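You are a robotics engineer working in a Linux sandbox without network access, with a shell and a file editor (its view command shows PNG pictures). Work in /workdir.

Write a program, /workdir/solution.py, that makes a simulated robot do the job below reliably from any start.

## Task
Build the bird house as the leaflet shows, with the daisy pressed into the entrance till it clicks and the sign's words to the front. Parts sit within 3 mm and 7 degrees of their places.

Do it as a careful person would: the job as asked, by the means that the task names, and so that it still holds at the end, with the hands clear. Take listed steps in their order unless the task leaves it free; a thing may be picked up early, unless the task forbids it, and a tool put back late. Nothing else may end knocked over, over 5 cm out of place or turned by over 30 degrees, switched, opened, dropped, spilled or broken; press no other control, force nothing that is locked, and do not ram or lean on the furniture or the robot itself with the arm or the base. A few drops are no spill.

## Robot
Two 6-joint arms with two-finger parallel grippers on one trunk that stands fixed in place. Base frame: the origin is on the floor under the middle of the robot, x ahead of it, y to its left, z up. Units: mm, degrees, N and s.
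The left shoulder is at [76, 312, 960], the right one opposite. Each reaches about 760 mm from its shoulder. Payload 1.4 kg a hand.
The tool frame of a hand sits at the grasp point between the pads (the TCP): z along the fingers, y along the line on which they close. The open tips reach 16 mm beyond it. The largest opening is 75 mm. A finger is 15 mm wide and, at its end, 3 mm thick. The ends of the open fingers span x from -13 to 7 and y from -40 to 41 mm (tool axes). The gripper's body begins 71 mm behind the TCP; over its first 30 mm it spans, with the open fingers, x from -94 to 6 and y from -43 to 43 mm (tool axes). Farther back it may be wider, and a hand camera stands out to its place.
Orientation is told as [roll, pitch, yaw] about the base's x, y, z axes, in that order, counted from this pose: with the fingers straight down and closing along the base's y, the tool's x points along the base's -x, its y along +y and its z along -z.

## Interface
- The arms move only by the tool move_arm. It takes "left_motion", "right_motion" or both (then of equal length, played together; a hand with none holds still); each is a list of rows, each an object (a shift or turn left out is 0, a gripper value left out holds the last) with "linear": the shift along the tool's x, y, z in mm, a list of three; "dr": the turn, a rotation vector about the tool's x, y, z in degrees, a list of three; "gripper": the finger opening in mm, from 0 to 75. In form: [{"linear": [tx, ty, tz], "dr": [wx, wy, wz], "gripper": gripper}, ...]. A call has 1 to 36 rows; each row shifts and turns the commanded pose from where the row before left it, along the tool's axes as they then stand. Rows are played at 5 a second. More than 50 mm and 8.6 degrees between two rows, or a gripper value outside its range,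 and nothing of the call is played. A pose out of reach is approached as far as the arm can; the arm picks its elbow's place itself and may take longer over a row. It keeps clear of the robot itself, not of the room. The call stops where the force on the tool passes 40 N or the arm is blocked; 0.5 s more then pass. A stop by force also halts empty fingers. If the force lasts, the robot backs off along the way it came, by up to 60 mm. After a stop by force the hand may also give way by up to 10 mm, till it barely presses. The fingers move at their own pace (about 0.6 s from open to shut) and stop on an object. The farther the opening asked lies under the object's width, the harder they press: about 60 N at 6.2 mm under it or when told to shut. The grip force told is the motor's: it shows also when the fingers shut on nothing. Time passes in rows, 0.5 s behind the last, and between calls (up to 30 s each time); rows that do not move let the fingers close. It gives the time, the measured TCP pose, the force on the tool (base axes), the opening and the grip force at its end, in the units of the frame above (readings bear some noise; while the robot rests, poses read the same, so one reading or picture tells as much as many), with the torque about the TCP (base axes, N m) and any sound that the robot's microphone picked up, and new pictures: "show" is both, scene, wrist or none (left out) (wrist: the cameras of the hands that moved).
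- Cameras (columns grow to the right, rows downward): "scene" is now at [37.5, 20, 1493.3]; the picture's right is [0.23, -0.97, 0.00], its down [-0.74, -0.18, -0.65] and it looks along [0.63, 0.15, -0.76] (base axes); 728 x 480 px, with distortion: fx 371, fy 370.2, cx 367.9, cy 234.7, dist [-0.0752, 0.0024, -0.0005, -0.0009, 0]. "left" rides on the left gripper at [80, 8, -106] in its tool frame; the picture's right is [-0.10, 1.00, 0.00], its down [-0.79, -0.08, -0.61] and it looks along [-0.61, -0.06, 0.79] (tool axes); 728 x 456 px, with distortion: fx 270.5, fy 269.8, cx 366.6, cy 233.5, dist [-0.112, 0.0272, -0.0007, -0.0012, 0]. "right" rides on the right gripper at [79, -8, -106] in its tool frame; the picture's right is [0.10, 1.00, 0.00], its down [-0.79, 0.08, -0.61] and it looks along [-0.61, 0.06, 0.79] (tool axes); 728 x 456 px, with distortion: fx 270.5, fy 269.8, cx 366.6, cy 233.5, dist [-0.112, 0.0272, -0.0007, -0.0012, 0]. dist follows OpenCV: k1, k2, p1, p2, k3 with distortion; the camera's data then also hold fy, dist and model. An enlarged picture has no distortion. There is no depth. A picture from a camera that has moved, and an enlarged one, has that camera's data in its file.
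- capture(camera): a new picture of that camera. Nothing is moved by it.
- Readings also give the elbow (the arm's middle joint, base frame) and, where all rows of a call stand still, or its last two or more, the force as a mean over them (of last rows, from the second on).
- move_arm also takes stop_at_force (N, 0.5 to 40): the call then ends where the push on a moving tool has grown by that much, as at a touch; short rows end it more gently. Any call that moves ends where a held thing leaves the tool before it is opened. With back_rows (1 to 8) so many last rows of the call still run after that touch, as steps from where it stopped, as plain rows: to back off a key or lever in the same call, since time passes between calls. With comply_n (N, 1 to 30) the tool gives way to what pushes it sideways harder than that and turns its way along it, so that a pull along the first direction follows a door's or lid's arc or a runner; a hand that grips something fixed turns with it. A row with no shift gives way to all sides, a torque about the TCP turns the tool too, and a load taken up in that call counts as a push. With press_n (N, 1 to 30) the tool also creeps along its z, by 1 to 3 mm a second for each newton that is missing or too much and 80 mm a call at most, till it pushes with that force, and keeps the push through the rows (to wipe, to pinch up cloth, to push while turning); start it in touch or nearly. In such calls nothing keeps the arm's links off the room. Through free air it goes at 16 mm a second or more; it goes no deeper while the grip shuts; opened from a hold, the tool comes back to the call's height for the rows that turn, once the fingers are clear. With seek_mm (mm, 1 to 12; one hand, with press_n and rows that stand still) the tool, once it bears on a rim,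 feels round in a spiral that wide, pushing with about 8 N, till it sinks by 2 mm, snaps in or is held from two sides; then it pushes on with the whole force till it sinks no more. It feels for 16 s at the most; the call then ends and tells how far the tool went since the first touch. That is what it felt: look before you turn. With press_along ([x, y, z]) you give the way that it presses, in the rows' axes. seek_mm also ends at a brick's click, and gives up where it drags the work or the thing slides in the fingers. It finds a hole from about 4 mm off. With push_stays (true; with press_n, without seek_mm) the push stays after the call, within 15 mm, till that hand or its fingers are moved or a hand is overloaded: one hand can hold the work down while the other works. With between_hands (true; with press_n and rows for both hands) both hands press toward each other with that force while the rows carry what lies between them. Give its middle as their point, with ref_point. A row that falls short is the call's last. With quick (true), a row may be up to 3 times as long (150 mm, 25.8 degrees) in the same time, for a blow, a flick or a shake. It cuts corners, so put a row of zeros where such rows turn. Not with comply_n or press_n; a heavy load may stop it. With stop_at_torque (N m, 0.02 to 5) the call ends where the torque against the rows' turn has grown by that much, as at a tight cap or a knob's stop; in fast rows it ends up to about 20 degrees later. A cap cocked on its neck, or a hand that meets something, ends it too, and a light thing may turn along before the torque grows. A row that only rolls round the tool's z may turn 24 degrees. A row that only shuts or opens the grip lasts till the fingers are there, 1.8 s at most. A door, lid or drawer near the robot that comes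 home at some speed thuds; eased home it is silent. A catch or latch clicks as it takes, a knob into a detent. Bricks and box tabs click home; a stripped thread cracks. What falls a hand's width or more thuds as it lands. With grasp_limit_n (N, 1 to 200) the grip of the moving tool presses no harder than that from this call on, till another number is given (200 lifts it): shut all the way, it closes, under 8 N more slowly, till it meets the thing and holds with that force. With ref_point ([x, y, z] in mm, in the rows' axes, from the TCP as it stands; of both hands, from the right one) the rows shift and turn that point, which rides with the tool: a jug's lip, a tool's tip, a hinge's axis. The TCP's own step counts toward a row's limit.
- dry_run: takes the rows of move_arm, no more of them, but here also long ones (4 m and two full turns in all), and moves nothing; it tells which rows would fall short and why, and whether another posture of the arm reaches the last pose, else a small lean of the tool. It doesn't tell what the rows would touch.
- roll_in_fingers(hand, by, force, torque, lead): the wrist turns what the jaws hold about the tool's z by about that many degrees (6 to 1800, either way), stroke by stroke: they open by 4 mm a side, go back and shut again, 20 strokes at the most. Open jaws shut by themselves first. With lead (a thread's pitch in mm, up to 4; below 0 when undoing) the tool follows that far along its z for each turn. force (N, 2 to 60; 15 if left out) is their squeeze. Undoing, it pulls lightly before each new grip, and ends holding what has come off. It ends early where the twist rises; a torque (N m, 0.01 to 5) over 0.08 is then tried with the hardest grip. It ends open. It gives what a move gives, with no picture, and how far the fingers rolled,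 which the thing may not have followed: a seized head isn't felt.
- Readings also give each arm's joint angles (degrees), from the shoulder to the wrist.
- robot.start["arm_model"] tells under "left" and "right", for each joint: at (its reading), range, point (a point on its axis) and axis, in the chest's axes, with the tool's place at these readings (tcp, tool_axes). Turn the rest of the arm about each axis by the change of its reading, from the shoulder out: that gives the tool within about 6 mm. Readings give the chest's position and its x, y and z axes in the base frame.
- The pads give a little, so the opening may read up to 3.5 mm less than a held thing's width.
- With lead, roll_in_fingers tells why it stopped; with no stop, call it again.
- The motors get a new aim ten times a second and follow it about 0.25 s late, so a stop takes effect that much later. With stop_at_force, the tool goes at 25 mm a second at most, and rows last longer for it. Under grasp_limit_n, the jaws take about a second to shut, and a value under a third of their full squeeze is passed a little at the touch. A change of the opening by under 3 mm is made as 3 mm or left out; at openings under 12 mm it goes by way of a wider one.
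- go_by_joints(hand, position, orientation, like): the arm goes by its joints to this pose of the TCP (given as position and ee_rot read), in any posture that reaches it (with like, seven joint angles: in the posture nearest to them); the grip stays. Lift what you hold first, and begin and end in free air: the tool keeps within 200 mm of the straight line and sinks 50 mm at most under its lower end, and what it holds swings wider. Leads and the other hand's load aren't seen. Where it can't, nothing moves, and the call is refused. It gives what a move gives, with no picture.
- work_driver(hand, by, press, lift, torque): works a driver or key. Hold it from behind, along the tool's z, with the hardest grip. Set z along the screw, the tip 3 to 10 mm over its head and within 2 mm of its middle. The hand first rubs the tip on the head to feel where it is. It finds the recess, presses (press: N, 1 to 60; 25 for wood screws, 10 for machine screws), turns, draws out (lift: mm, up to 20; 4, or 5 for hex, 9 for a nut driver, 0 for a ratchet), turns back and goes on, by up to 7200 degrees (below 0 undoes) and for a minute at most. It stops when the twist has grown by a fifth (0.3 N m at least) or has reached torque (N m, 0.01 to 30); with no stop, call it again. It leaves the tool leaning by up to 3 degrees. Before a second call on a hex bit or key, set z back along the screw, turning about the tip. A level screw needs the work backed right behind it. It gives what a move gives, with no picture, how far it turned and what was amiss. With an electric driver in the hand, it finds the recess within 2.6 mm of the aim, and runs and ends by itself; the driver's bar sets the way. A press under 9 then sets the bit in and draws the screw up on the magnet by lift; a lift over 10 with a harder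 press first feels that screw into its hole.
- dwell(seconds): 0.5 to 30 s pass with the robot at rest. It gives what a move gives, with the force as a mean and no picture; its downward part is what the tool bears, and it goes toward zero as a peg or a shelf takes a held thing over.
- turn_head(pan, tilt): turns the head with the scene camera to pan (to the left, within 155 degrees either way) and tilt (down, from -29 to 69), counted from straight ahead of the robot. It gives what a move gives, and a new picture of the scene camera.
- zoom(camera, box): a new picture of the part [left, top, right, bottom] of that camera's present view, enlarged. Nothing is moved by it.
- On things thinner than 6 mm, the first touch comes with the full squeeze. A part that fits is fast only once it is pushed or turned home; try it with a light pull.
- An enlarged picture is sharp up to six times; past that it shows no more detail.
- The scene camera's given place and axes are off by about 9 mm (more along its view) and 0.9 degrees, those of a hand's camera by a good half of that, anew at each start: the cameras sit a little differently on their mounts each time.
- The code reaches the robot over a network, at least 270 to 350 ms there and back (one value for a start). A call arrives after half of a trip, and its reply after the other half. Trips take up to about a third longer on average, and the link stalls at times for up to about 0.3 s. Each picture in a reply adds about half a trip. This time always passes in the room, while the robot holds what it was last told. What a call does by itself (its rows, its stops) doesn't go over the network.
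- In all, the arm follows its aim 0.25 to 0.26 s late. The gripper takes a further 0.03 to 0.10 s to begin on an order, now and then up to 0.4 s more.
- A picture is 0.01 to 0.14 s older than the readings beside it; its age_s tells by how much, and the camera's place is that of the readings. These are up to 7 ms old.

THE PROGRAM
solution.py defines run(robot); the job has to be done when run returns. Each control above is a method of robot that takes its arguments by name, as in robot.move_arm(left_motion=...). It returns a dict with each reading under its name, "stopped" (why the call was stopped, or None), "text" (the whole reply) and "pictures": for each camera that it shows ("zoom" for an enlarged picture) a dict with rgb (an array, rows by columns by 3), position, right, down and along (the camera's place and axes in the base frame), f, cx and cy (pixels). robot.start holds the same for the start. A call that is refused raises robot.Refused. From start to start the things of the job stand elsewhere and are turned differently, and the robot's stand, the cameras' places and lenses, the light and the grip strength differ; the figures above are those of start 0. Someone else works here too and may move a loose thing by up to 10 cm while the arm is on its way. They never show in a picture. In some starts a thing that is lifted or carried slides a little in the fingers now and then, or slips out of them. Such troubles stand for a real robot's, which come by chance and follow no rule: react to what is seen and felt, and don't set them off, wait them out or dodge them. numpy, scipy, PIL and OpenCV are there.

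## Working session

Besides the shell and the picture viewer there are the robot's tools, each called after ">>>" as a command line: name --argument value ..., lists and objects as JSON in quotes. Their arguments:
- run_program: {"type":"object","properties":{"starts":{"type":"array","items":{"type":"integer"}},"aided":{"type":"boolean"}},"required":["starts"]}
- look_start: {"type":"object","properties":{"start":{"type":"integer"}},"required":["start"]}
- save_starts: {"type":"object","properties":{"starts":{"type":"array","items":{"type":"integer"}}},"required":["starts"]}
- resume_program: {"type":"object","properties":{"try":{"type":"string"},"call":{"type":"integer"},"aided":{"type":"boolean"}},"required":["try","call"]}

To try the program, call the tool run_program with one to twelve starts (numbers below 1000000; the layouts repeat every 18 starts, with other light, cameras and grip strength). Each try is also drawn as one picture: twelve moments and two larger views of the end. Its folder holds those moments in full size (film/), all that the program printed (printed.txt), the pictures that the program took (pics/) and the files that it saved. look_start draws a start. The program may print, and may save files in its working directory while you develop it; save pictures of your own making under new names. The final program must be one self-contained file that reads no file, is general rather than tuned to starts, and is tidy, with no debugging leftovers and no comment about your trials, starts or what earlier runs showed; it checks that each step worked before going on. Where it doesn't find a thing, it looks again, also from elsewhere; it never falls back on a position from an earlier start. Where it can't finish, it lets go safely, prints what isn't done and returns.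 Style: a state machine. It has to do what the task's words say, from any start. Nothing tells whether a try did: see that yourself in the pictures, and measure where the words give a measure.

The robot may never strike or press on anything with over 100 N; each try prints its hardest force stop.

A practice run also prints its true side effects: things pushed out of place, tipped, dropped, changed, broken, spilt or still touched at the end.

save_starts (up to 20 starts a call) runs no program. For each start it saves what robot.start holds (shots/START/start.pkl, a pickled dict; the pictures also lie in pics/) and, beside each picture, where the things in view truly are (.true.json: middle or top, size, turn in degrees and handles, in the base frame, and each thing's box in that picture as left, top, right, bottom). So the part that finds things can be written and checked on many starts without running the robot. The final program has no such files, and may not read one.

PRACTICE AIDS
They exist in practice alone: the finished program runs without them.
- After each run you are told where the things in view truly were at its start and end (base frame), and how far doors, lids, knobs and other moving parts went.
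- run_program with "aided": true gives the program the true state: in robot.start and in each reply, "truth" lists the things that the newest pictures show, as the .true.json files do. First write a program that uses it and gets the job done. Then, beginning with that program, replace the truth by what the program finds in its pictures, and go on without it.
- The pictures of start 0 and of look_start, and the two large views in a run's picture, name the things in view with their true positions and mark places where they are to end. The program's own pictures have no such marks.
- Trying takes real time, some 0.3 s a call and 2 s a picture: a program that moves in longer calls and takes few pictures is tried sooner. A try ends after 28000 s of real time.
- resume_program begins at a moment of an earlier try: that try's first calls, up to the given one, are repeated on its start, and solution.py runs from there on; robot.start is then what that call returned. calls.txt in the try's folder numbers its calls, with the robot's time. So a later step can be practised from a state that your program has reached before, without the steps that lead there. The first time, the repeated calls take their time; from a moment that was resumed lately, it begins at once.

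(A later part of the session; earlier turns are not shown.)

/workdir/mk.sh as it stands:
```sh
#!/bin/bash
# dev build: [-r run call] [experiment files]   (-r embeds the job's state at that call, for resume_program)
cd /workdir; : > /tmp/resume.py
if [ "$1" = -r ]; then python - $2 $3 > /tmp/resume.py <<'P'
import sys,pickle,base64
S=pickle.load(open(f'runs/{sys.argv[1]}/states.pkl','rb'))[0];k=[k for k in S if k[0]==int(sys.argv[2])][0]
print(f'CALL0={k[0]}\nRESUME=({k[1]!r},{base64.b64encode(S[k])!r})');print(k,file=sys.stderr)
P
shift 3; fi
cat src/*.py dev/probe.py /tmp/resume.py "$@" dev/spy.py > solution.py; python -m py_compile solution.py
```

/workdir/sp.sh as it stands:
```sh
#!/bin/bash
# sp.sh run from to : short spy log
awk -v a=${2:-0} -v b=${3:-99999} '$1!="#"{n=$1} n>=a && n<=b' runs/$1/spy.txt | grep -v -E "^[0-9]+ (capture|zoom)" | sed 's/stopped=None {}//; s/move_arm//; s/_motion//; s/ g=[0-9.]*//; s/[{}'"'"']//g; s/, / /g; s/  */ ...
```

```bash
cd /workdir && ./sp.sh 048_start249 505 560 230; grep -nE "^(51[0-9]|52[0-9]|53[0-9]|54[0-9]|55[0-9]) " runs/048_start249/vision.txt | cut -c1-220 | head -50
```

```text
# seat (np.True_ array([ 0. -0. 0.2 0.2 -0.2 -0.2]))
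# survey entrance gable 7 L71/30
506 left: 36 t=908.0 p=[287.9 484.9 1004.8] r=[2.7 -8.6 43.1] f=[0.0 -0.3 0.2] gap=74.9 
507 left: 9 t=910.6 p=[196.2 526.2 1020.1] r=[0.2 -5.3 54.8] f=[2.8 2.6 1.2] gap=74.9 
508 turn_head pan: 0 tilt: 52 t=912.0 p=[193.4 -525.0 1018.7] r=[0.0 -5.2 -54.9] f=[-1.0 0.2 -1.3] gap=28.1 
# choose entrance gable None
# plan_righting entrance gable None
# pick daisy 8 R30/-20
511 right: 36 t=926.4 p=[404.3 -230.0 904.3] r=[-8.5 13.7 74.8] f=[0.0 -0.4 0.5] gap=44.2 
512 right: 14 t=930.0 p=[361.6 -67.1 835.5] r=[-3.9 21.7 119.5] f=[-1.1 -3.7 0.6] gap=44.2 
515 right: 3 t=932.9 p=[363.2 -71.9 818.6] r=[-3.5 21.5 120.4] f=[-0.3 0.7 0.2] gap=44.2 
516 right: 6 t=935.0 p=[369.1 -78.1 796.1] r=[-3.6 21.4 120.4] f=[1.6 -0.2 0.4] gap=44.2 
517 right: 1 t=936.0 p=[369.0 -79.6 794.3] r=[-3.2 21.4 120.5] f=[-0.2 0.9 0.7] gap=44.2 
518 right: 1 t=937.9 p=[368.9 -80.7 794.7] r=[-2.8 21.7 120.8] f=[0.6 0.7 0.5] gap=26.7 
519 right: 6 t=939.9 p=[367.5 -82.9 822.8] r=[-2.3 21.9 121.0] f=[0.5 0.6 -1.0] gap=26.7 
# steady daisy 8 R30/-20
520 left: 31 t=947.1 p=[411.1 87.1 923.0] r=[3.5 -70.6 -92.7] f=[1.1 0.9 0.3] gap=18.2 
523 left: 3 t=950.3 p=[411.8 66.9 914.8] r=[1.9 -70.8 -91.6] f=[-0.4 0.9 0.3] gap=18.2 
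524 left: 6 t=951.9 p=[411.9 54.2 903.3] r=[0.0 -70.4 -89.9] f=[-0.3 0.0 0.0] gap=18.2 TEXT left hand out of reach approached as far as the arm can: row 4 (row 4: the arm would meet the other arm; short by 6.0 mm and 0.0 degrees)
# Setback: the fingers are stopped short of the entrance gable.
# recover daisy 8 R30/-20
525 left: 4 t=954.4 p=[412.9 53.0 898.3] r=[-0.8 -70.5 -89.1] f=[0.0 0.7 0.5] gap=18.2 
526 left: 1 t=955.7 p=[413.0 52.8 898.2] r=[-1.4 -70.5 -88.5] f=[-0.6 -0.2 1.9] gap=28.1 
527 left: 7 t=958.0 p=[409.9 83.1 906.2] r=[-2.9 -70.5 -87.1] f=[-3.6 -1.0 -0.5] gap=28.1 
# survey daisy 8 R30/-20
528 left: 31 t=965.4 p=[192.8 522.2 1017.5] r=[-0.2 -4.8 54.9] f=[0.3 0.0 -0.4] gap=28.1 
529 right: 36 t=973.8 p=[313.3 -452.4 974.0] r=[-6.9 1.4 1.1] f=[0.9 0.2 0.3] gap=26.7 
530 right: 15 t=977.6 p=[194.5 -525.5 1017.2] r=[-0.1 -4.8 -54.5] f=[1.8 -1.4 1.4] gap=26.7 
531 turn_head pan: 0 tilt: 52 t=979.0 p=[194.5 -525.5 1017.2] r=[-0.1 -4.8 -54.5] f=[0.3 -0.6 0.0] gap=26.7 
# choose daisy None
# steady daisy 8 R30/0.0
534 left: 31 t=988.3 p=[411.1 85.8 917.9] r=[1.5 -70.5 -90.4] f=[3.5 1.8 1.4] gap=18.2 
537 left: 3 t=991.5 p=[410.7 65.9 912.1] r=[1.9 -70.8 -91.1] f=[-0.4 0.1 0.2] gap=18.2 
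538 left: 6 t=993.5 p=[411.9 41.9 899.5] r=[-0.6 -70.5 -89.3] f=[0.1 0.6 0.2] gap=18.2 
539 left: 1 t=994.8 p=[412.0 42.6 898.6] r=[-0.2 -70.3 -89.7] f=[-0.1 1.0 -0.4] gap=3.0 
# carry daisy 8 R30/0.0
540 right: 36 t=1006.7 p=[454.1 -213.9 929.6] r=[-10.1 -51.3 -13.9] f=[3.3 0.6 1.7] gap=26.7 
541 right: 26 t=1012.8 p=[329.1 43.8 865.1] r=[45.2 -65.9 -42.0] f=[-0.4 -0.2 -0.2] gap=26.7 
# mouth [[-3.6 4.9 43.6]] rot [2.6 0. 8.3] lag [0.1 2.3 0.1]
# insert daisy 8 R30/0.0
544 right: 6 t=1019.2 p=[351.7 44.0 871.1] r=[60.3 -60.7 -57.2] f=[-0.3 0.5 0.7] gap=26.7 
545 right: 4 t=1020.8 p=[361.1 43.4 868.9] r=[60.3 -60.5 -57.3] f=[-1.8 -0.3 0.3] gap=26.7 
# mouth [[0.9 1.3 12.3]] rot [ 0.5 -0.2 -0.3] lag [-1.2 1.9 1. ]
548 right: 1 t=1026.3 p=[361.1 42.8 869.0] r=[60.5 -60.7 -57.9] f=[0.9 2.0 -2.8] gap=26.7 
549 right: 4 t=1028.0 p=[370.7 42.8 870.4] r=[60.8 -60.6 -58.2] f=[0.0 -1.2 -0.5] gap=26.7 
# mouth [[1.6 -0.5 2.7]] rot [-0.1 -0.3 -0.3] lag [-0.1 0.8 0.4]
552 right: 4 t=1031.3 p=[375.9 41.8 868.3] r=[60.1 -61.1 -57.6] f=[-1.6 1.7 -0.3] gap=26.7 
# lead -2.6 -> [-0.8 0.3 -2.5 -0.1 -0.3 0.3]
553 right: 2 t=1032.5 p=[379.1 42.5 869.0] r=[60.4 -60.9 -57.8] f=[-0.1 0.3 0.1] gap=26.7 
# lead -5.5 -> [ 0.2 0.3 -5.7 -0. -0.4 0. ]
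554 right: 6 left_motion: 6 t=1034.6 p=[412.6 43.0 895.2] r=[-0.9 -69.9 -88.3] f=[-0.5 1.2 14.4] gap=3.0 
555 right: 6 left_motion: 6 t=1036.6 p=[412.1 43.0 894.9] r=[-1.6 -70.1 -87.5] f=[1.6 0.8 13.9] gap=3.0 
556 right: 6 left_motion: 6 t=1038.6 p=[411.7 42.8 894.5] r=[-2.0 -70.1 -87.2] f=[3.1 0.6 11.9] gap=3.0 
557 right: 6 left_motion: 6 t=1040.6 p=[411.3 42.3 894.4] r=[-2.1 -70.3 -87.2] f=[5.3 1.2 13.1] gap=3.0 
558 right: 6 left_motion: 6 t=1042.9 p=[410.3 42.0 894.7] r=[-2.8 -70.5 -86.9] f=[4.2 1.5 14.3] gap=3.0 
559 right: 6 left_motion: 6 t=1044.9 p=[408.6 42.3 893.1] r=[-4.2 -70.5 -85.7] f=[7.1 1.4 14.4] gap=3.0 
560 right: 6 left_motion: 6 t=1047.0 p=[408.2 41.9 893.1] r=[-4.8 -70.6 -85.0] f=[9.2 0.9 11.2] gap=3.0 
372:510 post sup=0.94 n=95 d=[-0.12 -0.2   0.04 -0.13 -0.15 -0.99] at=[418.3 -11.  765.2] yaw=179.0 up=1.00
373:510 post sup=0.96 n=72 d=[-0.06 -0.1  -0.12  0.18  0.45  1.52] at=[502.5 -10.7 765. ] yaw=-88.8 up=1.00
374:510 post sup=0.86 n=64 d=[-0.12  0.44 -0.08  0.38 -0.19 -0.27] at=[501.7  74.  764.8] yaw=0.0 up=1.00
375:510 post sup=0.82 n=86 d=[ 0.13 -0.28 -0.03  0.07 -0.01  1.96] at=[417.4  73.  765.1] yaw=2.5 up=1.00
376:510 side wall sup=0.93 n=22 d=[ 0.35 -0.05  0.12  0.27  0.25 -0.44] at=[461.2 -10.5 766.2] yaw=0.1 up=1.00
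377:510 side wall sup=0.85 n=27 d=[ 0.   -0.34 -0.02  0.21 -0.01 -0.99] at=[458.4  73.5 765.8] yaw=0.6 up=1.00
378:510 plain gable sup=0.71 n=35 d=[ 0.02  0.08 -0.07  0.04 -0.33 -0.42] at=[501.5  32.1 765.4] yaw=90.8 up=1.00
379:510 entrance gable sup=0.82 n=158 d=[ 0.11 -0.43 -0.16 -0.42  0.18  0.07] at=[417.2  30.8 766. ] yaw=-89.5 up=1.00
380:513 right sup=0.80 n=59 d=[-0.87 -1.01 -0.28 -0.06 -0.12  0.59] at=[ 417.6 -228.6  755.7] yaw=-89.0 up=1.00
381:513 right sup=0.80 n=59 d=[-0.87 -0.98 -0.23 -0.07 -0.13  0.6 ] at=[ 417.6 -228.6  755.8] yaw=-89.0 up=1.00
382:514 daisy sup=0.88 n=380 d=[ 0.06 -0.34  1.39 -0.37 -0.63 -0.07] at=[ 374.1 -103.4  765.6] yaw=-179.9 up=1.00
383:514 daisy sup=0.88 n=380 d=[ 0.06 -0.34  1.39 -0.36 -0.61 -0.07] at=[ 374.1 -103.4  765.6] yaw=-179.9 up=1.00
384:521 plate sup=0.84 n=17 d=[-0.57 -0.32 -0.6   0.06  0.04 -0.17] at=[437.3  31.7 765.4] yaw=-89.6 up=1.00
385:521 plate sup=0.84 n=17 d=[-0.57 -0.32 -0.6   0.06  0.04 -0.17] at=[437.3  31.7 765.4] yaw=-89.6 up=1.00
386:521 house sup=0.72 n=208 d=[ 1.02 -0.52 -0.89 -0.17  0.22  0.51] at=[437.1  30.1 765.1] yaw=-88.9 up=1.00
387:521 house sup=0.73 n=208 d=[ 1.02 -0.51 -0.89 -0.16  0.23  0.52] at=[437.1  30.1 765.1] yaw=-88.9 up=1.00
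388:522 entrance gable sup=0.88 n=29 d=[ 0.11 -0.04  0.15 -0.22 -0.09 -0.53] at=[417.2  29.8 766. ] yaw=-89.8 up=1.00
389:522 entrance gable sup=0.87 n=29 d=[-0.44  0.22  0.06 -0.12 -0.05 -0.53] at=[417.5  30.4 765.9] yaw=-89.8 up=1.00
390:532 plate sup=0.99 n=158 d=[ 0.   -0.01 -0.03 -0.    0.    0.  ] at=[437.6  31.1 766. ] yaw=-89.5 up=1.00
391:532 left sup=0.88 n=417 d=[ 0.01 -0.01  0.02  0.   -0.   -0.01] at=[404.4 346.3 756. ] yaw=-90.7 up=1.00
392:532 right sup=0.80 n=165 d=[-0.01  0.06  0.03  0.   -0.   -0.01] at=[ 418.7 -229.5  756. ] yaw=-89.7 up=1.00
393:533 post sup=0.94 n=95 d=[-0.13 -0.22  0.05 -0.14 -0.15 -0.98] at=[418.3 -11.  765.2] yaw=179.0 up=1.00
394:533 post sup=0.95 n=72 d=[-0.01 -0.1  -0.12  0.19  0.42  1.49] at=[502.5 -10.8 765. ] yaw=-88.9 up=1.00
395:533 post sup=0.84 n=64 d=[-0.12  0.44 -0.08  0.38 -0.18 -0.27] at=[501.7  74.  764.8] yaw=0.0 up=1.00
396:533 post sup=0.81 n=86 d=[ 0.13 -0.3  -0.03  0.06  0.    1.91] at=[417.4  73.  765.1] yaw=2.5 up=1.00
397:533 side wall sup=0.93 n=22 d=[ 0.36 -0.05  0.13  0.27  0.2  -0.45] at=[461.2 -10.5 766.2] yaw=0.1 up=1.00
398:533 side wall sup=0.85 n=27 d=[ 0.   -0.37 -0.02  0.19 -0.01 -1.  ] at=[458.4  73.5 765.8] yaw=0.6 up=1.00
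399:533 plain gable sup=0.69 n=35 d=[ 0.02  0.08 -0.07  0.05 -0.33 -0.47] at=[501.5  32.1 765.4] yaw=90.8 up=1.00
400:533 entrance gable sup=0.82 n=158 d=[ 0.12 -0.42 -0.16 -0.42  0.18  0.07] at=[417.2  30.8 766. ] yaw=-89.5 up=1.00
401:535 plate sup=0.99 n=20 d=[-0.69 -0.32 -0.45  0.04 -0.03 -0.25] at=[437.3  31.8 765.5] yaw=-89.7 up=1.00
402:535 plate sup=0.99 n=20 d=[-0.67 -0.32 -0.45  0.04 -0.03 -0.25] at=[437.3  31.8 765.6] yaw=-89.7 up=1.00
403:535 house sup=0.72 n=206 d=[ 0.51 -0.39 -0.38 -0.14  0.13  0.46] at=[437.2  30.6 765.6] yaw=-89.0 up=1.00
404:535 house sup=0.72 n=207 d=[ 0.52 -0.38 -0.38 -0.14  0.13  0.46] at=[437.2  30.6 765.6] yaw=-89.0 up=1.00
405:536 entrance gable sup=0.91 n=29 d=[ 0.14  0.01  0.1  -0.13 -0.11 -0.62] at=[417.3  30.1 766.1] yaw=-89.9 up=1.00
406:536 entrance gable sup=0.91 n=29 d=[-0.25  0.19  0.05 -0.06 -0.04 -0.61] at=[417.5  30.5 766.1] yaw=-89.9 up=1.00
407:543 daisy sup=0.74 n=683 d=[-2.13  3.49 -0.32  2.43  1.27  7.81] at=[361.9  29.1 845.5] yaw=89.2 up=0.04
408:543 daisy sup=0.56 n=683 d=[-1.99  3.26 -0.97  1.94  1.13  5.18] at=[362.6  29.1 845.8] yaw=89.3 up=0.04
409:543 daisy sup=0.74 n=681 d=[ 0.99 -2.72 -0.29  2.52  1.13 -0.13] at=[361.9  29.1 845.5] yaw=89.2 up=0.04
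410:543 plate sup=0.97 n=150 d=[ 2.85 -1.78  0.14 -0.46  0.17 -1.03] at=[435.9  28.2 766.1] yaw=-90.5 up=1.00
411:543 plate sup=0.97 n=150 d=[ 2.86 -1.79  0.13 -0.48  0.16 -1.05] at=[435.9  28.2 766.1] yaw=-90.5 up=1.00
412:543 entrance gable sup=0.79 n=49 d=[ 0.13 -0.01  0.25 -0.23  0.23  0.03] at=[415.8  28.3 766.8] yaw=-90.6 up=1.00
413:547 daisy sup=0.73 n=685 d=[-2.18  3.48 -0.28  2.39  1.42  7.76] at=[394.7  31.1 849.1] yaw=89.1 up=0.01
414:547 daisy sup=0.53 n=675 d=[-2.12  3.14 -1.38  1.69  1.79  4.74] at=[395.7  30.8 849.4] yaw=88.5 up=0.01
415:547 daisy sup=0.74 n=683 d=[ 0.93 -2.73 -0.56  2.44  1.3  -0.22] at=[394.7  31.1 849.1] yaw=89.0 up=0.01
416:547 plate sup=0.91 n=115 d=[ 1.31  0.95 -1.14 -0.21  0.04 -0.63] at=[437.2  29.3 764.3] yaw=-90.6 up=1.00
417:547 plate sup=0.91 n=115 d=[ 1.31  0.96 -1.14 -0.21  0.04 -0.62] at=[437.2  29.3 764.3] yaw=-90.6 up=1.00
418:547 entrance gable sup=0.67 n=37 d=[-0.05 -0.07  0.06  0.17 -0.22  0.04] at=[417.   29.4 765.1] yaw=-90.7 up=1.00
419:551 daisy sup=0.79 n=684 d=[-2.17  3.48 -0.38  2.33  1.38  7.75] at=[404.4  30.2 850.6] yaw=88.9 up=0.01
420:551 daisy sup=0.49 n=680 d=[-2.01  3.36 -1.03  2.08  1.29  0.65] at=[405.1  30.2 850.8] yaw=89.2 up=0.00
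421:551 plate sup=0.94 n=107 d=[-0.06 -0.02 -0.11 -0.08  0.04 -0.07] at=[437.1  29.4 764.2] yaw=-90.7 up=1.00
```

```bash
cd /workdir && ./sp.sh 048_start255 472 520 230; ./sp.sh 048_start249 160 200 230
```

```text
472 left: 8 t=913.4 p=[406.7 75.5 911.5] r=[-6.5 -71.2 -85.6] f=[-0.1 0.4 -1.0] gap=18.0 
# survey daisy 8 R30/-20
473 left: 31 t=920.6 p=[196.4 523.9 1020.9] r=[-0.1 -4.9 54.7] f=[0.8 2.0 0.7] gap=18.0 
474 right: 36 t=929.2 p=[434.3 -376.6 926.4] r=[-4.2 -37.7 -35.3] f=[1.3 0.8 -0.3] gap=38.8 
475 right: 23 t=934.7 p=[195.3 -523.6 1018.4] r=[-0.4 -5.0 -55.2] f=[0.4 0.1 -1.3] gap=38.8 
476 turn_head pan: 0 tilt: 52 t=936.1 p=[195.3 -523.7 1018.3] r=[-0.4 -5.0 -55.2] f=[1.0 0.1 -0.3] gap=38.8 
# choose daisy None
# plan_righting daisy None
# pick sign 9 L6/60
479 left: 36 t=948.1 p=[518.7 18.8 990.5] r=[-9.6 -44.0 -43.8] f=[-5.5 2.5 -3.1] gap=21.1 
480 left: 22 t=953.4 p=[315.1 -306.7 863.3] r=[-3.3 -60.1 -93.1] f=[-3.4 7.0 0.6] gap=21.1 
483 left: 3 t=956.3 p=[312.6 -325.8 860.7] r=[-2.8 -61.0 -94.1] f=[-2.7 5.0 0.2] gap=21.1 
484 left: 6 t=958.4 p=[312.5 -346.4 845.4] r=[-2.6 -61.1 -94.3] f=[-1.2 2.2 1.0] gap=21.1 
485 left: 1 t=959.5 p=[311.7 -345.4 841.1] r=[-2.9 -60.8 -94.0] f=[1.9 -2.0 -0.1] gap=21.1 
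486 left: 1 t=960.6 p=[311.3 -344.0 839.9] r=[-3.2 -60.9 -93.3] f=[5.3 -8.0 -2.2] gap=21.1 
487 left: 1 t=961.8 p=[311.9 -347.7 850.8] r=[-2.7 -61.6 -94.2] f=[-4.5 8.0 -0.6] gap=21.1 
488 left: 1 t=962.9 p=[312.4 -343.6 838.5] r=[-3.1 -60.6 -93.6] f=[1.5 -4.4 -0.8] gap=21.1 
489 left: 1 t=964.2 p=[314.4 -346.3 848.8] r=[-2.4 -61.2 -94.2] f=[4.7 -7.0 -0.6] gap=21.1 
# Setback: the fingers are stopped short of the sign.
# recover sign 9 L6/60
490 left: 4 t=965.9 p=[314.1 -347.0 846.4] r=[-2.5 -61.5 -94.4] f=[3.4 -5.8 -0.5] gap=21.1 
491 left: 8 t=968.3 p=[315.2 -306.4 858.6] r=[-3.2 -60.9 -93.6] f=[2.4 -6.3 -1.6] gap=21.1 
# survey sign 9 L6/60
492 left: 36 t=977.5 p=[502.8 310.3 992.7] r=[-9.0 -29.1 -5.6] f=[5.7 0.4 1.2] gap=21.1 
493 left: 23 t=983.0 p=[198.5 524.8 1022.7] r=[0.0 -5.0 54.7] f=[0.7 1.3 0.8] gap=21.1 
494 turn_head pan: 0 tilt: 52 t=984.4 p=[195.1 -523.9 1018.8] r=[-0.4 -5.1 -55.3] f=[0.4 -0.8 -0.7] gap=38.8 
# choose sign None
# plan_righting sign None
# pick sign 9 L6/60
497 left: 36 t=996.3 p=[518.3 19.3 989.4] r=[-9.6 -44.0 -44.0] f=[-0.2 -0.1 0.3] gap=21.1 
498 left: 22 t=1001.5 p=[315.0 -306.2 862.3] r=[-3.3 -60.3 -93.1] f=[-0.3 2.4 0.7] gap=21.1 
501 left: 3 t=1004.7 p=[313.4 -324.5 858.7] r=[-2.9 -61.1 -94.1] f=[-4.9 9.9 0.9] gap=21.1 
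502 left: 6 t=1006.8 p=[311.9 -345.1 845.5] r=[-2.4 -60.9 -94.1] f=[-1.7 3.0 0.3] gap=21.1 
503 left: 1 t=1007.8 p=[312.0 -346.1 845.4] r=[-2.3 -61.0 -94.1] f=[1.6 -2.7 0.3] gap=21.1 
504 left: 1 t=1008.9 p=[311.8 -345.7 844.1] r=[-2.4 -60.9 -94.0] f=[1.3 -2.2 0.5] gap=21.1 
505 left: 1 t=1010.2 p=[311.7 -346.5 844.0] r=[-2.8 -61.4 -93.8] f=[-0.3 -2.7 1.4] gap=5.1 
506 left: 6 t=1012.2 p=[309.7 -344.9 872.8] r=[-3.5 -60.7 -93.2] f=[1.3 -2.8 -0.2] gap=5.1 
# steady sign 9 L6/60
# carry sign 9 L6/60
507 left: 36 t=1022.0 p=[334.4 126.3 960.5] r=[-2.2 -61.1 -89.6] f=[2.1 1.6 1.5] gap=5.1 
508 left: 9 t=1024.8 p=[382.7 119.0 866.3] r=[-2.5 -61.1 -89.2] f=[-2.8 -1.1 -0.8] gap=5.1 
# mouth [[2.0 -1.3 20.8]] rot [-0.3 1. -0.3] lag [1.2 0.9 0.4]
# insert sign 9 L6/60
511 left: 1 t=1027.4 p=[384.1 121.2 865.5] r=[-2.2 -62.3 -89.5] f=[0.2 -0.1 1.4] gap=5.1 
512 left: 4 t=1029.1 p=[384.3 121.5 856.2] r=[-2.2 -62.2 -89.5] f=[0.3 -0.2 0.1] gap=5.1 
# mouth [[0.3 0.4 11.1]] rot [-0.1 0. -0.4] lag [2.4 0.3 0. ]
515 left: 2 t=1032.0 p=[383.8 122.0 855.0] r=[-2.5 -62.3 -88.7] f=[1.2 0.6 -0.8] gap=5.1 
516 left: 4 t=1033.8 p=[384.2 121.8 848.3] r=[-1.5 -62.4 -89.6] f=[-0.6 -0.1 0.8] gap=5.1 
# mouth [[-0.7 1.2 3.3]] rot [ 0.3 -0.2 0.2] lag [ 2.1 -0.3 -0.1]
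519 left: 4 t=1037.1 p=[383.3 121.1 844.1] r=[-2.2 -62.4 -88.9] f=[0.4 1.3 1.9] gap=5.1 
# lead -2.6 -> [-0. -0.1 -0.9 -0. -0.2 0.3]
520 left: 2 t=1038.4 p=[383.3 121.0 839.7] r=[-2.6 -62.4 -88.4] f=[-0.1 0.4 1.1] gap=5.1 
# lead -5.5 -> [ 0.1 -0.3 -5.3 -0.2 -0.2 0.4]
160 left: 20 t=327.6 p=[498.2 -1.7 861.0] r=[0.3 -30.5 -90.2] f=[-0.7 -1.0 0.0] gap=19.1 
# rub -5.5 -> [ 2.5 1.8 -0.2 0.4 -0.3 -0.1]
# felt [0.0,0.0,0.6]
161 left: 5 t=329.5 p=[497.6 -1.0 874.8] r=[-0.4 -30.1 -89.8] f=[1.7 -1.2 0.5] gap=19.1 
162 left: 4 t=331.1 p=[496.9 -0.7 864.6] r=[-0.4 -30.1 -89.8] f=[-0.9 0.1 -0.4] gap=19.1 
# mouth [[2.0 -1.1 3.7]] rot [-0.3 0.1 -0.3] lag [-2.3 0.3 0. ]
# felt [0.0,0.0,1.0]
# felt [0.0,0.0,1.0]
165 left: 4 t=333.9 p=[496.7 0.7 874.5] r=[0.0 -30.3 -89.9] f=[3.2 -0.5 -0.2] gap=19.1 
166 left: 4 t=335.6 p=[496.8 0.9 865.8] r=[0.1 -30.4 -90.0] f=[5.5 -2.8 0.3] gap=19.1 
# mouth [[1.8 -1.2 4.2]] rot [ 0.1 -0.2 -0.2] lag [-1.6 1. 0.1]
# felt [0.0,-0.0,0.2]
169 left: 4 t=338.7 p=[498.9 1.8 863.7] r=[0.2 -30.4 -90.0] f=[0.5 -1.0 0.3] gap=19.1 
# lead -2.6 -> [ 0.9 1. 1.8 0.2 -0.2 -0.1]
170 left: 20 t=343.5 p=[499.6 3.0 860.8] r=[0.2 -30.4 -89.9] f=[0.3 -0.7 -0.2] gap=19.1 
# rub -5.5 -> [-0.3 1.7 -1.1 0.2 -0.2 -0. ]
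# felt [-1.7,0.2,2.0]
171 left: 5 t=345.4 p=[499.1 5.5 875.7] r=[-0.1 -29.9 -89.6] f=[3.3 -2.6 0.9] gap=19.1 
172 left: 4 t=347.0 p=[498.8 4.6 867.5] r=[0.0 -30.0 -89.7] f=[1.5 -1.0 -0.2] gap=19.1 
# mouth [[-2.9 1.5 6.0]] rot [0.1 0.2 0.1] lag [-1.9 0.4 0.6]
# felt [-1.8,0.2,2.2]
175 left: 4 t=350.0 p=[498.2 4.1 862.3] r=[-0.1 -30.3 -89.7] f=[-0.1 -0.5 -0.3] gap=19.1 
# lead -2.6 -> [-0.2 0.6 -1.4 -0. -0.1 0. ]
176 left: 2 t=351.2 p=[498.4 3.7 860.5] r=[0.1 -30.4 -89.8] f=[0.8 -1.1 0.1] gap=19.1 
# lead -5.5 -> [ 0.3 1. -3.2 0.2 -0.2 0. ]
177 left: 2 t=352.5 p=[498.8 3.9 860.2] r=[0.1 -30.4 -89.8] f=[2.0 -1.0 1.8] gap=19.1 
178 left: 6 t=354.6 p=[498.9 4.9 858.9] r=[0.2 -30.4 -89.7] f=[-3.8 1.4 5.4] gap=19.1 
179 left: 6 t=356.6 p=[498.1 4.8 858.4] r=[0.3 -30.4 -89.8] f=[0.4 0.1 10.4] gap=19.1 
180 left: 10 t=359.5 p=[497.9 3.9 860.4] r=[0.1 -30.5 -89.7] f=[-1.2 -0.1 -0.7] gap=19.1 
# push_home [ 0.3 0.5 7.8 0.2 -0.3 0.1]
# Setback: the post sticks on its way in.
# recover post 0 L20/30
181 left: 4 t=361.1 p=[498.0 4.0 860.3] r=[0.1 -30.5 -89.7] f=[-4.3 1.1 -1.3] gap=19.1 
182 left: 6 t=363.2 p=[497.7 4.5 883.5] r=[-0.2 -30.3 -89.6] f=[-0.1 0.0 -0.2] gap=19.1 
# survey post 0 L20/30
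183 left: 36 t=372.0 p=[311.7 486.3 1020.7] r=[-4.0 -9.2 21.4] f=[-2.1 -2.3 -1.2] gap=19.1 
184 left: 9 t=374.6 p=[196.6 526.3 1021.3] r=[-0.3 -5.0 54.9] f=[1.4 2.8 2.4] gap=19.1 
185 turn_head pan: 0 tilt: 52 t=375.9 p=[193.3 -525.1 1018.4] r=[-0.1 -5.1 -55.0] f=[0.4 -0.7 -0.2] gap=28.1 
# choose post None
# steady post 0 L20/0.0
# carry post 0 L20/0.0
190 left: 36 t=386.7 p=[496.7 120.7 993.2] r=[-1.5 -27.2 -70.7] f=[1.3 -0.7 0.4] gap=19.1 
191 left: 9 t=389.4 p=[497.1 1.7 908.5] r=[0.1 -30.2 -89.7] f=[2.8 -0.7 1.7] gap=19.1 
# mouth [[0.2 -0.1 47.9]] rot [0.3 0. 0.1] lag [0.6 0.4 2.7]
# insert post 0 L20/0.0
194 left: 6 t=392.7 p=[498.1 2.2 880.9] r=[-0.4 -30.0 -89.5] f=[-1.0 0.3 -0.6] gap=19.1 
195 left: 4 t=394.3 p=[498.0 2.7 869.9] r=[-0.5 -29.9 -89.4] f=[-8.0 3.3 -0.6] gap=19.1 
# mouth [[-0.7 -0.4 9.0]] rot [-0.3 0.2 0.1] lag [-0.5 0.2 2.6]
198 left: 2 t=396.8 p=[497.5 2.7 870.3] r=[-0.3 -30.1 -89.6] f=[-6.9 3.2 -1.7] gap=19.1 
199 left: 4 t=398.6 p=[498.1 1.9 865.8] r=[-0.1 -30.2 -89.9] f=[-1.3 0.1 -0.5] gap=19.1 
```

```bash
cd /workdir && ./sp.sh 048_start249 122 160 230; ./sp.sh 048_start249 199 215 230; awk -F: '{print}' runs/048_start249/vision.txt | awk '$1>=135 && $1<=200' | cut -c1-160 | grep -v " left \| right " | head -70
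```

```text
123 left: 6 t=260.6 p=[413.5 -2.7 849.5] r=[0.4 -26.3 -90.7] f=[-0.7 4.2 1.6] gap=19.1 
125 left: 4 t=262.7 p=[411.2 -12.0 849.7] r=[0.2 -26.6 -90.7] f=[-0.5 2.4 0.2] gap=19.1 
127 left: 6 t=265.4 p=[412.5 -8.2 849.6] r=[0.7 -27.0 -91.6] f=[2.8 -1.7 0.6] gap=19.1 
128 left: 1 t=266.4 p=[410.8 -9.9 850.0] r=[0.9 -27.0 -92.3] f=[3.0 -1.4 1.6] gap=19.1 
129 left: 1 t=267.5 p=[410.8 -9.6 849.6] r=[0.9 -27.1 -92.6] f=[0.1 -0.9 1.0] gap=19.1 
130 left: 1 t=268.5 p=[410.8 -9.7 849.8] r=[0.7 -27.2 -92.5] f=[0.1 -0.6 0.0] gap=19.1 
131 left: 1 t=269.6 p=[411.2 -9.3 849.4] r=[0.7 -27.2 -92.5] f=[0.8 -1.1 0.9] gap=19.1 
132 left: 1 t=270.6 p=[410.7 -9.7 849.0] r=[0.6 -27.2 -92.4] f=[-4.6 2.9 0.3] gap=19.1 
133 left: 1 t=271.8 p=[405.8 -6.9 845.5] r=[-0.6 -27.0 -92.1] f=[-0.7 0.3 -0.2] gap=28.1 
134 left: 8 t=274.3 p=[400.9 4.4 880.1] r=[-2.1 -26.3 -91.5] f=[-1.7 0.9 -2.0] gap=28.1 
# survey post None
135 left: 36 t=282.5 p=[257.7 510.3 1006.6] r=[-2.3 -6.5 37.1] f=[3.6 3.0 2.1] gap=28.1 
136 left: 5 t=284.3 p=[196.0 526.0 1020.9] r=[-0.2 -4.8 54.9] f=[-0.2 0.8 0.1] gap=28.1 
137 turn_head pan: 0 tilt: 52 t=285.7 p=[193.5 -525.5 1018.4] r=[-0.1 -5.1 -55.0] f=[0.2 -0.9 -0.2] gap=28.1 
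# choose post None
# plan_righting post None
# pick post 0 L20/30
140 left: 31 t=295.1 p=[284.6 297.6 889.7] r=[1.2 -29.7 88.6] f=[-0.5 -0.1 0.0] gap=34.3 
143 left: 3 t=297.8 p=[284.0 307.6 873.0] r=[0.9 -29.5 89.3] f=[0.1 -2.1 0.3] gap=34.3 
144 left: 6 t=299.8 p=[284.0 319.1 850.2] r=[1.6 -29.5 88.9] f=[-0.1 -0.7 0.7] gap=34.3 
145 left: 1 t=300.9 p=[282.0 320.2 849.2] r=[2.2 -29.9 88.3] f=[0.5 -1.2 0.6] gap=34.3 
146 left: 1 t=301.9 p=[283.2 319.6 847.9] r=[1.7 -29.8 88.4] f=[-2.0 2.0 0.3] gap=34.3 
147 left: 1 t=303.0 p=[283.1 320.6 848.4] r=[1.5 -29.8 88.9] f=[1.4 -1.5 -0.3] gap=34.3 
148 left: 1 t=304.0 p=[282.3 320.3 848.5] r=[1.6 -29.8 89.0] f=[-2.0 0.4 -0.7] gap=34.3 
149 left: 1 t=305.1 p=[282.2 319.4 849.2] r=[1.8 -29.8 88.5] f=[0.2 0.5 -1.6] gap=34.3 
150 left: 1 t=306.3 p=[282.6 319.1 849.6] r=[1.7 -29.5 88.6] f=[-0.4 -0.6 -0.3] gap=19.1 
151 left: 6 t=308.4 p=[281.7 319.5 883.1] r=[1.8 -29.5 88.6] f=[-0.1 -0.5 -0.4] gap=19.1 
# steady post 0 L20/30
# carry post 0 L20/30
152 left: 27 t=314.8 p=[498.3 3.8 907.7] r=[0.0 -29.8 -89.1] f=[-8.5 3.9 -1.4] gap=19.1 
# mouth [[-3.9 1.5 46.9]] rot [0.1 0.4 0.8] lag [-1.3 -0.8 3.7]
# insert post 0 L20/30
155 left: 6 t=318.1 p=[497.7 0.2 880.7] r=[-0.3 -30.5 -90.0] f=[-0.5 0.5 -0.6] gap=19.1 
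156 left: 4 t=319.8 p=[496.0 0.6 867.8] r=[-0.5 -30.4 -89.9] f=[1.3 0.0 -0.3] gap=19.1 
# mouth [[0.1 -1.4 6.5]] rot [-0.3 -0.1 -0.2] lag [-2.9 0.4 1.3]
159 left: 4 t=322.8 p=[496.9 -0.3 861.9] r=[-0.1 -30.3 -90.0] f=[-0.1 0.9 -0.9] gap=19.1 
# lead -2.6 -> [ 0.8 0.1 0.6 0. -0. -0.1]
160 left: 20 t=327.6 p=[498.2 -1.7 861.0] r=[0.3 -30.5 -90.2] f=[-0.7 -1.0 0.0] gap=19.1 
# rub -5.5 -> [ 2.5 1.8 -0.2 0.4 -0.3 -0.1]
# felt [0.0,0.0,0.6]
199 left: 4 t=398.6 p=[498.1 1.9 865.8] r=[-0.1 -30.2 -89.9] f=[-1.3 0.1 -0.5] gap=19.1 
# mouth [[0.0 0.5 4.6]] rot [ 0.1 -0. -0.1] lag [0.6 0.1 3.6]
202 left: 4 t=401.7 p=[498.5 1.5 859.0] r=[0.0 -30.3 -89.9] f=[6.4 -3.8 0.3] gap=19.1 
# lead -2.6 -> [ 0.5 1. -2.2 0.2 -0.1 -0.1]
203 left: 2 t=402.9 p=[497.8 1.2 856.6] r=[-0.1 -30.4 -89.9] f=[1.1 -0.9 1.4] gap=19.1 
# lead -5.5 -> [ 1. 0.1 -4.6 0.1 -0.2 -0.1]
204 left: 2 t=404.2 p=[497.7 0.6 851.7] r=[-0.2 -30.4 -89.9] f=[0.4 0.0 0.1] gap=19.1 
205 left: 2 t=405.4 p=[498.1 1.5 849.1] r=[-0.2 -30.4 -89.8] f=[-5.8 3.0 0.5] gap=19.1 
206 left: 2 t=406.7 p=[497.3 -0.1 849.8] r=[-0.1 -30.5 -90.0] f=[7.7 -2.9 3.0] gap=19.1 
207 left: 6 t=408.7 p=[497.7 2.2 848.4] r=[0.1 -30.5 -89.9] f=[-0.4 0.4 6.5] gap=19.1 
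208 left: 6 t=410.7 p=[497.7 1.4 849.6] r=[0.0 -30.7 -89.8] f=[-1.2 -0.7 -0.6] gap=19.1 
# push_home [ 1.2 0.1 -0.6 0.2 -0.5 0. ]
# release post 0 L20/0.0
209 left: 1 t=412.3 p=[497.7 1.8 849.1] r=[-0.1 -30.7 -89.7] f=[-0.6 0.0 -0.4] gap=28.1 
210 left: 8 t=414.8 p=[496.6 24.4 880.9] r=[-0.5 -30.3 -89.4] f=[-0.1 0.4 -1.3] gap=28.1 
# check post 0 L20/0.0
# seat (np.True_ array([ 0.1 0.3 -0.5 -0.1 0.1 0.4]))
# survey post 0 L20/0.0
213 left: 36 t=424.1 p=[210.6 526.9 1018.5] r=[-0.8 -5.6 50.9] f=[2.1 1.5 0.2] gap=28.1 
214 left: 1 t=425.1 p=[197.0 526.9 1021.0] r=[-0.3 -5.1 54.8] f=[-0.4 -0.9 -0.8] gap=28.1 
215 turn_head pan: 0 tilt: 52 t=426.4 p=[193.3 -525.1 1018.5] r=[0.0 -5.1 -55.0] f=[-0.1 0.0 -0.1] gap=28.1 
138 plate sup=0.99 n=200 d=[-4.11  0.99 -0.07 -0.01 -0.    1.76] at=[437.5  31.1 765.9] yaw=-89.5 up=1.00
139 post sup=0.86 n=103 d=[ 0.09 -0.04 -0.05  0.25  0.27  1.24] at=[417.9 -11.1 765.5] yaw=-178.9 up=1.00
142 post sup=0.75 n=102 d=[-0.33  0.08  0.42  0.07  0.46  0.28] at=[292.5 313.  767.8] yaw=89.7 up=1.00
142 post sup=0.74 n=100 d=[ 1.09 -0.16 -0.08  0.    0.23  0.11] at=[292.7 314.5 767.3] yaw=89.5 up=1.00
154 post sup=0.81 n=131 d=[ 1.17 -0.44 -0.12 -0.12 -0.25  0.13] at=[502.7  -8.  824.4] yaw=-88.8 up=1.00
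154 post sup=0.81 n=131 d=[ 1.21 -0.44 -0.15 -0.11 -0.2   0.14] at=[502.7  -8.1 824.4] yaw=-88.8 up=1.00
154 plate sup=0.97 n=127 d=[ 1.68 -0.45  0.22  0.08 -0.34 -0.18] at=[437.1  29.4 766.2] yaw=-89.6 up=1.00
154 plate sup=0.98 n=127 d=[ 1.68 -0.45  0.22  0.08 -0.34 -0.18] at=[437.1  29.4 766.2] yaw=-89.6 up=1.00
158 post sup=0.83 n=139 d=[ 1.15 -0.37 -0.1  -0.05 -0.24  0.18] at=[499.9 -11.  784.1] yaw=-89.7 up=1.00
158 post sup=0.83 n=139 d=[ 1.19 -0.39 -0.13 -0.05 -0.19  0.17] at=[499.9 -11.  784. ] yaw=-89.8 up=1.00
158 plate sup=0.95 n=121 d=[-0.03 -0.33  0.53  0.06 -0.03  0.01] at=[436.9  30.5 766.3] yaw=-89.5 up=1.00
158 plate sup=0.95 n=121 d=[-0.04 -0.33  0.53  0.06 -0.03  0.01] at=[436.9  30.5 766.3] yaw=-89.5 up=1.00
164 post sup=0.82 n=140 d=[ 1.12 -0.39 -0.09 -0.1  -0.24  0.17] at=[500.9 -11.8 780.8] yaw=-89.6 up=1.00
164 post sup=0.81 n=140 d=[ 1.14 -0.39 -0.11 -0.09 -0.2   0.17] at=[500.9 -11.8 780.8] yaw=-89.6 up=1.00
164 plate sup=0.95 n=120 d=[-0.9   0.57 -0.34  0.04  0.06  0.21] at=[437.5  31.4 766. ] yaw=-89.3 up=1.00
164 plate sup=0.95 n=120 d=[-0.91  0.59 -0.32  0.04  0.06  0.21] at=[437.5  31.5 766. ] yaw=-89.3 up=1.00
168 post sup=0.83 n=140 d=[ 1.08 -0.36 -0.08 -0.07 -0.22  0.24] at=[501.5 -10.6 782.1] yaw=-89.5 up=1.00
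168 post sup=0.83 n=140 d=[ 1.12 -0.37 -0.12 -0.07 -0.17  0.24] at=[501.5 -10.6 782.1] yaw=-89.5 up=1.00
168 plate sup=0.96 n=121 d=[-0.87  0.72  0.77 -0.01 -0.02  0.03] at=[438.2  32.3 766.7] yaw=-89.3 up=1.00
168 plate sup=0.96 n=121 d=[-0.86  0.71  0.76 -0.01 -0.03  0.03] at=[438.2  32.3 766.7] yaw=-89.3 up=1.00
174 post sup=0.82 n=140 d=[ 1.12 -0.34 -0.11 -0.06 -0.24  0.16] at=[503.4  -6.4 783.8] yaw=-89.3 up=1.00
174 post sup=0.82 n=140 d=[ 1.16 -0.35 -0.15 -0.05 -0.2   0.13] at=[503.4  -6.4 783.7] yaw=-89.3 up=1.00
174 plate sup=0.95 n=125 d=[ 0.34 -0.62 -0.14 -0.02  0.02 -0.1 ] at=[437.6  32.  766.6] yaw=-89.4 up=1.00
174 plate sup=0.95 n=125 d=[ 0.34 -0.63 -0.14 -0.02  0.02 -0.09] at=[437.6  32.  766.6] yaw=-89.4 up=1.00
186 plate sup=0.99 n=201 d=[ 0.03  0.06 -0.08 -0.01  0.   -0.01] at=[437.6  31.1 765.9] yaw=-89.5 up=1.00
187 post sup=0.81 n=121 d=[ 0.46 -0.4  -0.29 -0.01 -0.02 -0.01] at=[294.9 382.  767.4] yaw=-90.7 up=1.00
188 side wall sup=0.84 n=45 d=[ 0.54 -0.43 -0.03 -0.02 -0.01  0.05] at=[383.6 280.8 755.9] yaw=-90.6 up=1.00
189 post sup=0.84 n=103 d=[ 0.08 -0.06 -0.03  0.24  0.32  1.24] at=[418.  -11.1 765.5] yaw=-178.9 up=1.00
193 post sup=0.83 n=130 d=[ 1.01 -0.29 -0.09 -0.04 -0.23  0.14] at=[502.   -9.5 824.6] yaw=-89.3 up=1.00
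193 post sup=0.83 n=130 d=[ 1.06 -0.3  -0.14 -0.04 -0.17  0.13] at=[502.   -9.6 824.6] yaw=-89.3 up=1.00
193 plate sup=0.96 n=127 d=[-0.67  0.08 -0.35  0.   -0.17  0.12] at=[437.7  31.8 765.6] yaw=-89.4 up=1.00
193 plate sup=0.96 n=127 d=[-0.67  0.08 -0.35  0.   -0.17  0.12] at=[437.7  31.8 765.6] yaw=-89.4 up=1.00
197 post sup=0.81 n=139 d=[ 1.04 -0.26 -0.05 -0.04 -0.29  0.22] at=[502.   -8.4 786.2] yaw=-89.2 up=1.00
197 post sup=0.81 n=139 d=[ 1.07 -0.27 -0.08 -0.03 -0.25  0.22] at=[502.   -8.5 786.2] yaw=-89.2 up=1.00
197 plate sup=0.96 n=120 d=[-0.58  0.29  0.33  0.08  0.05  0.1 ] at=[437.9  32.  766.1] yaw=-89.3 up=1.00
197 plate sup=0.96 n=120 d=[-0.58  0.29  0.33  0.08  0.05  0.1 ] at=[437.9  32.1 766.1] yaw=-89.3 up=1.00
```

```bash
cd /workdir && cp -r src bak/src_048 && ./mk.sh dev/ex_slide.py
```

```text
(no output)
```

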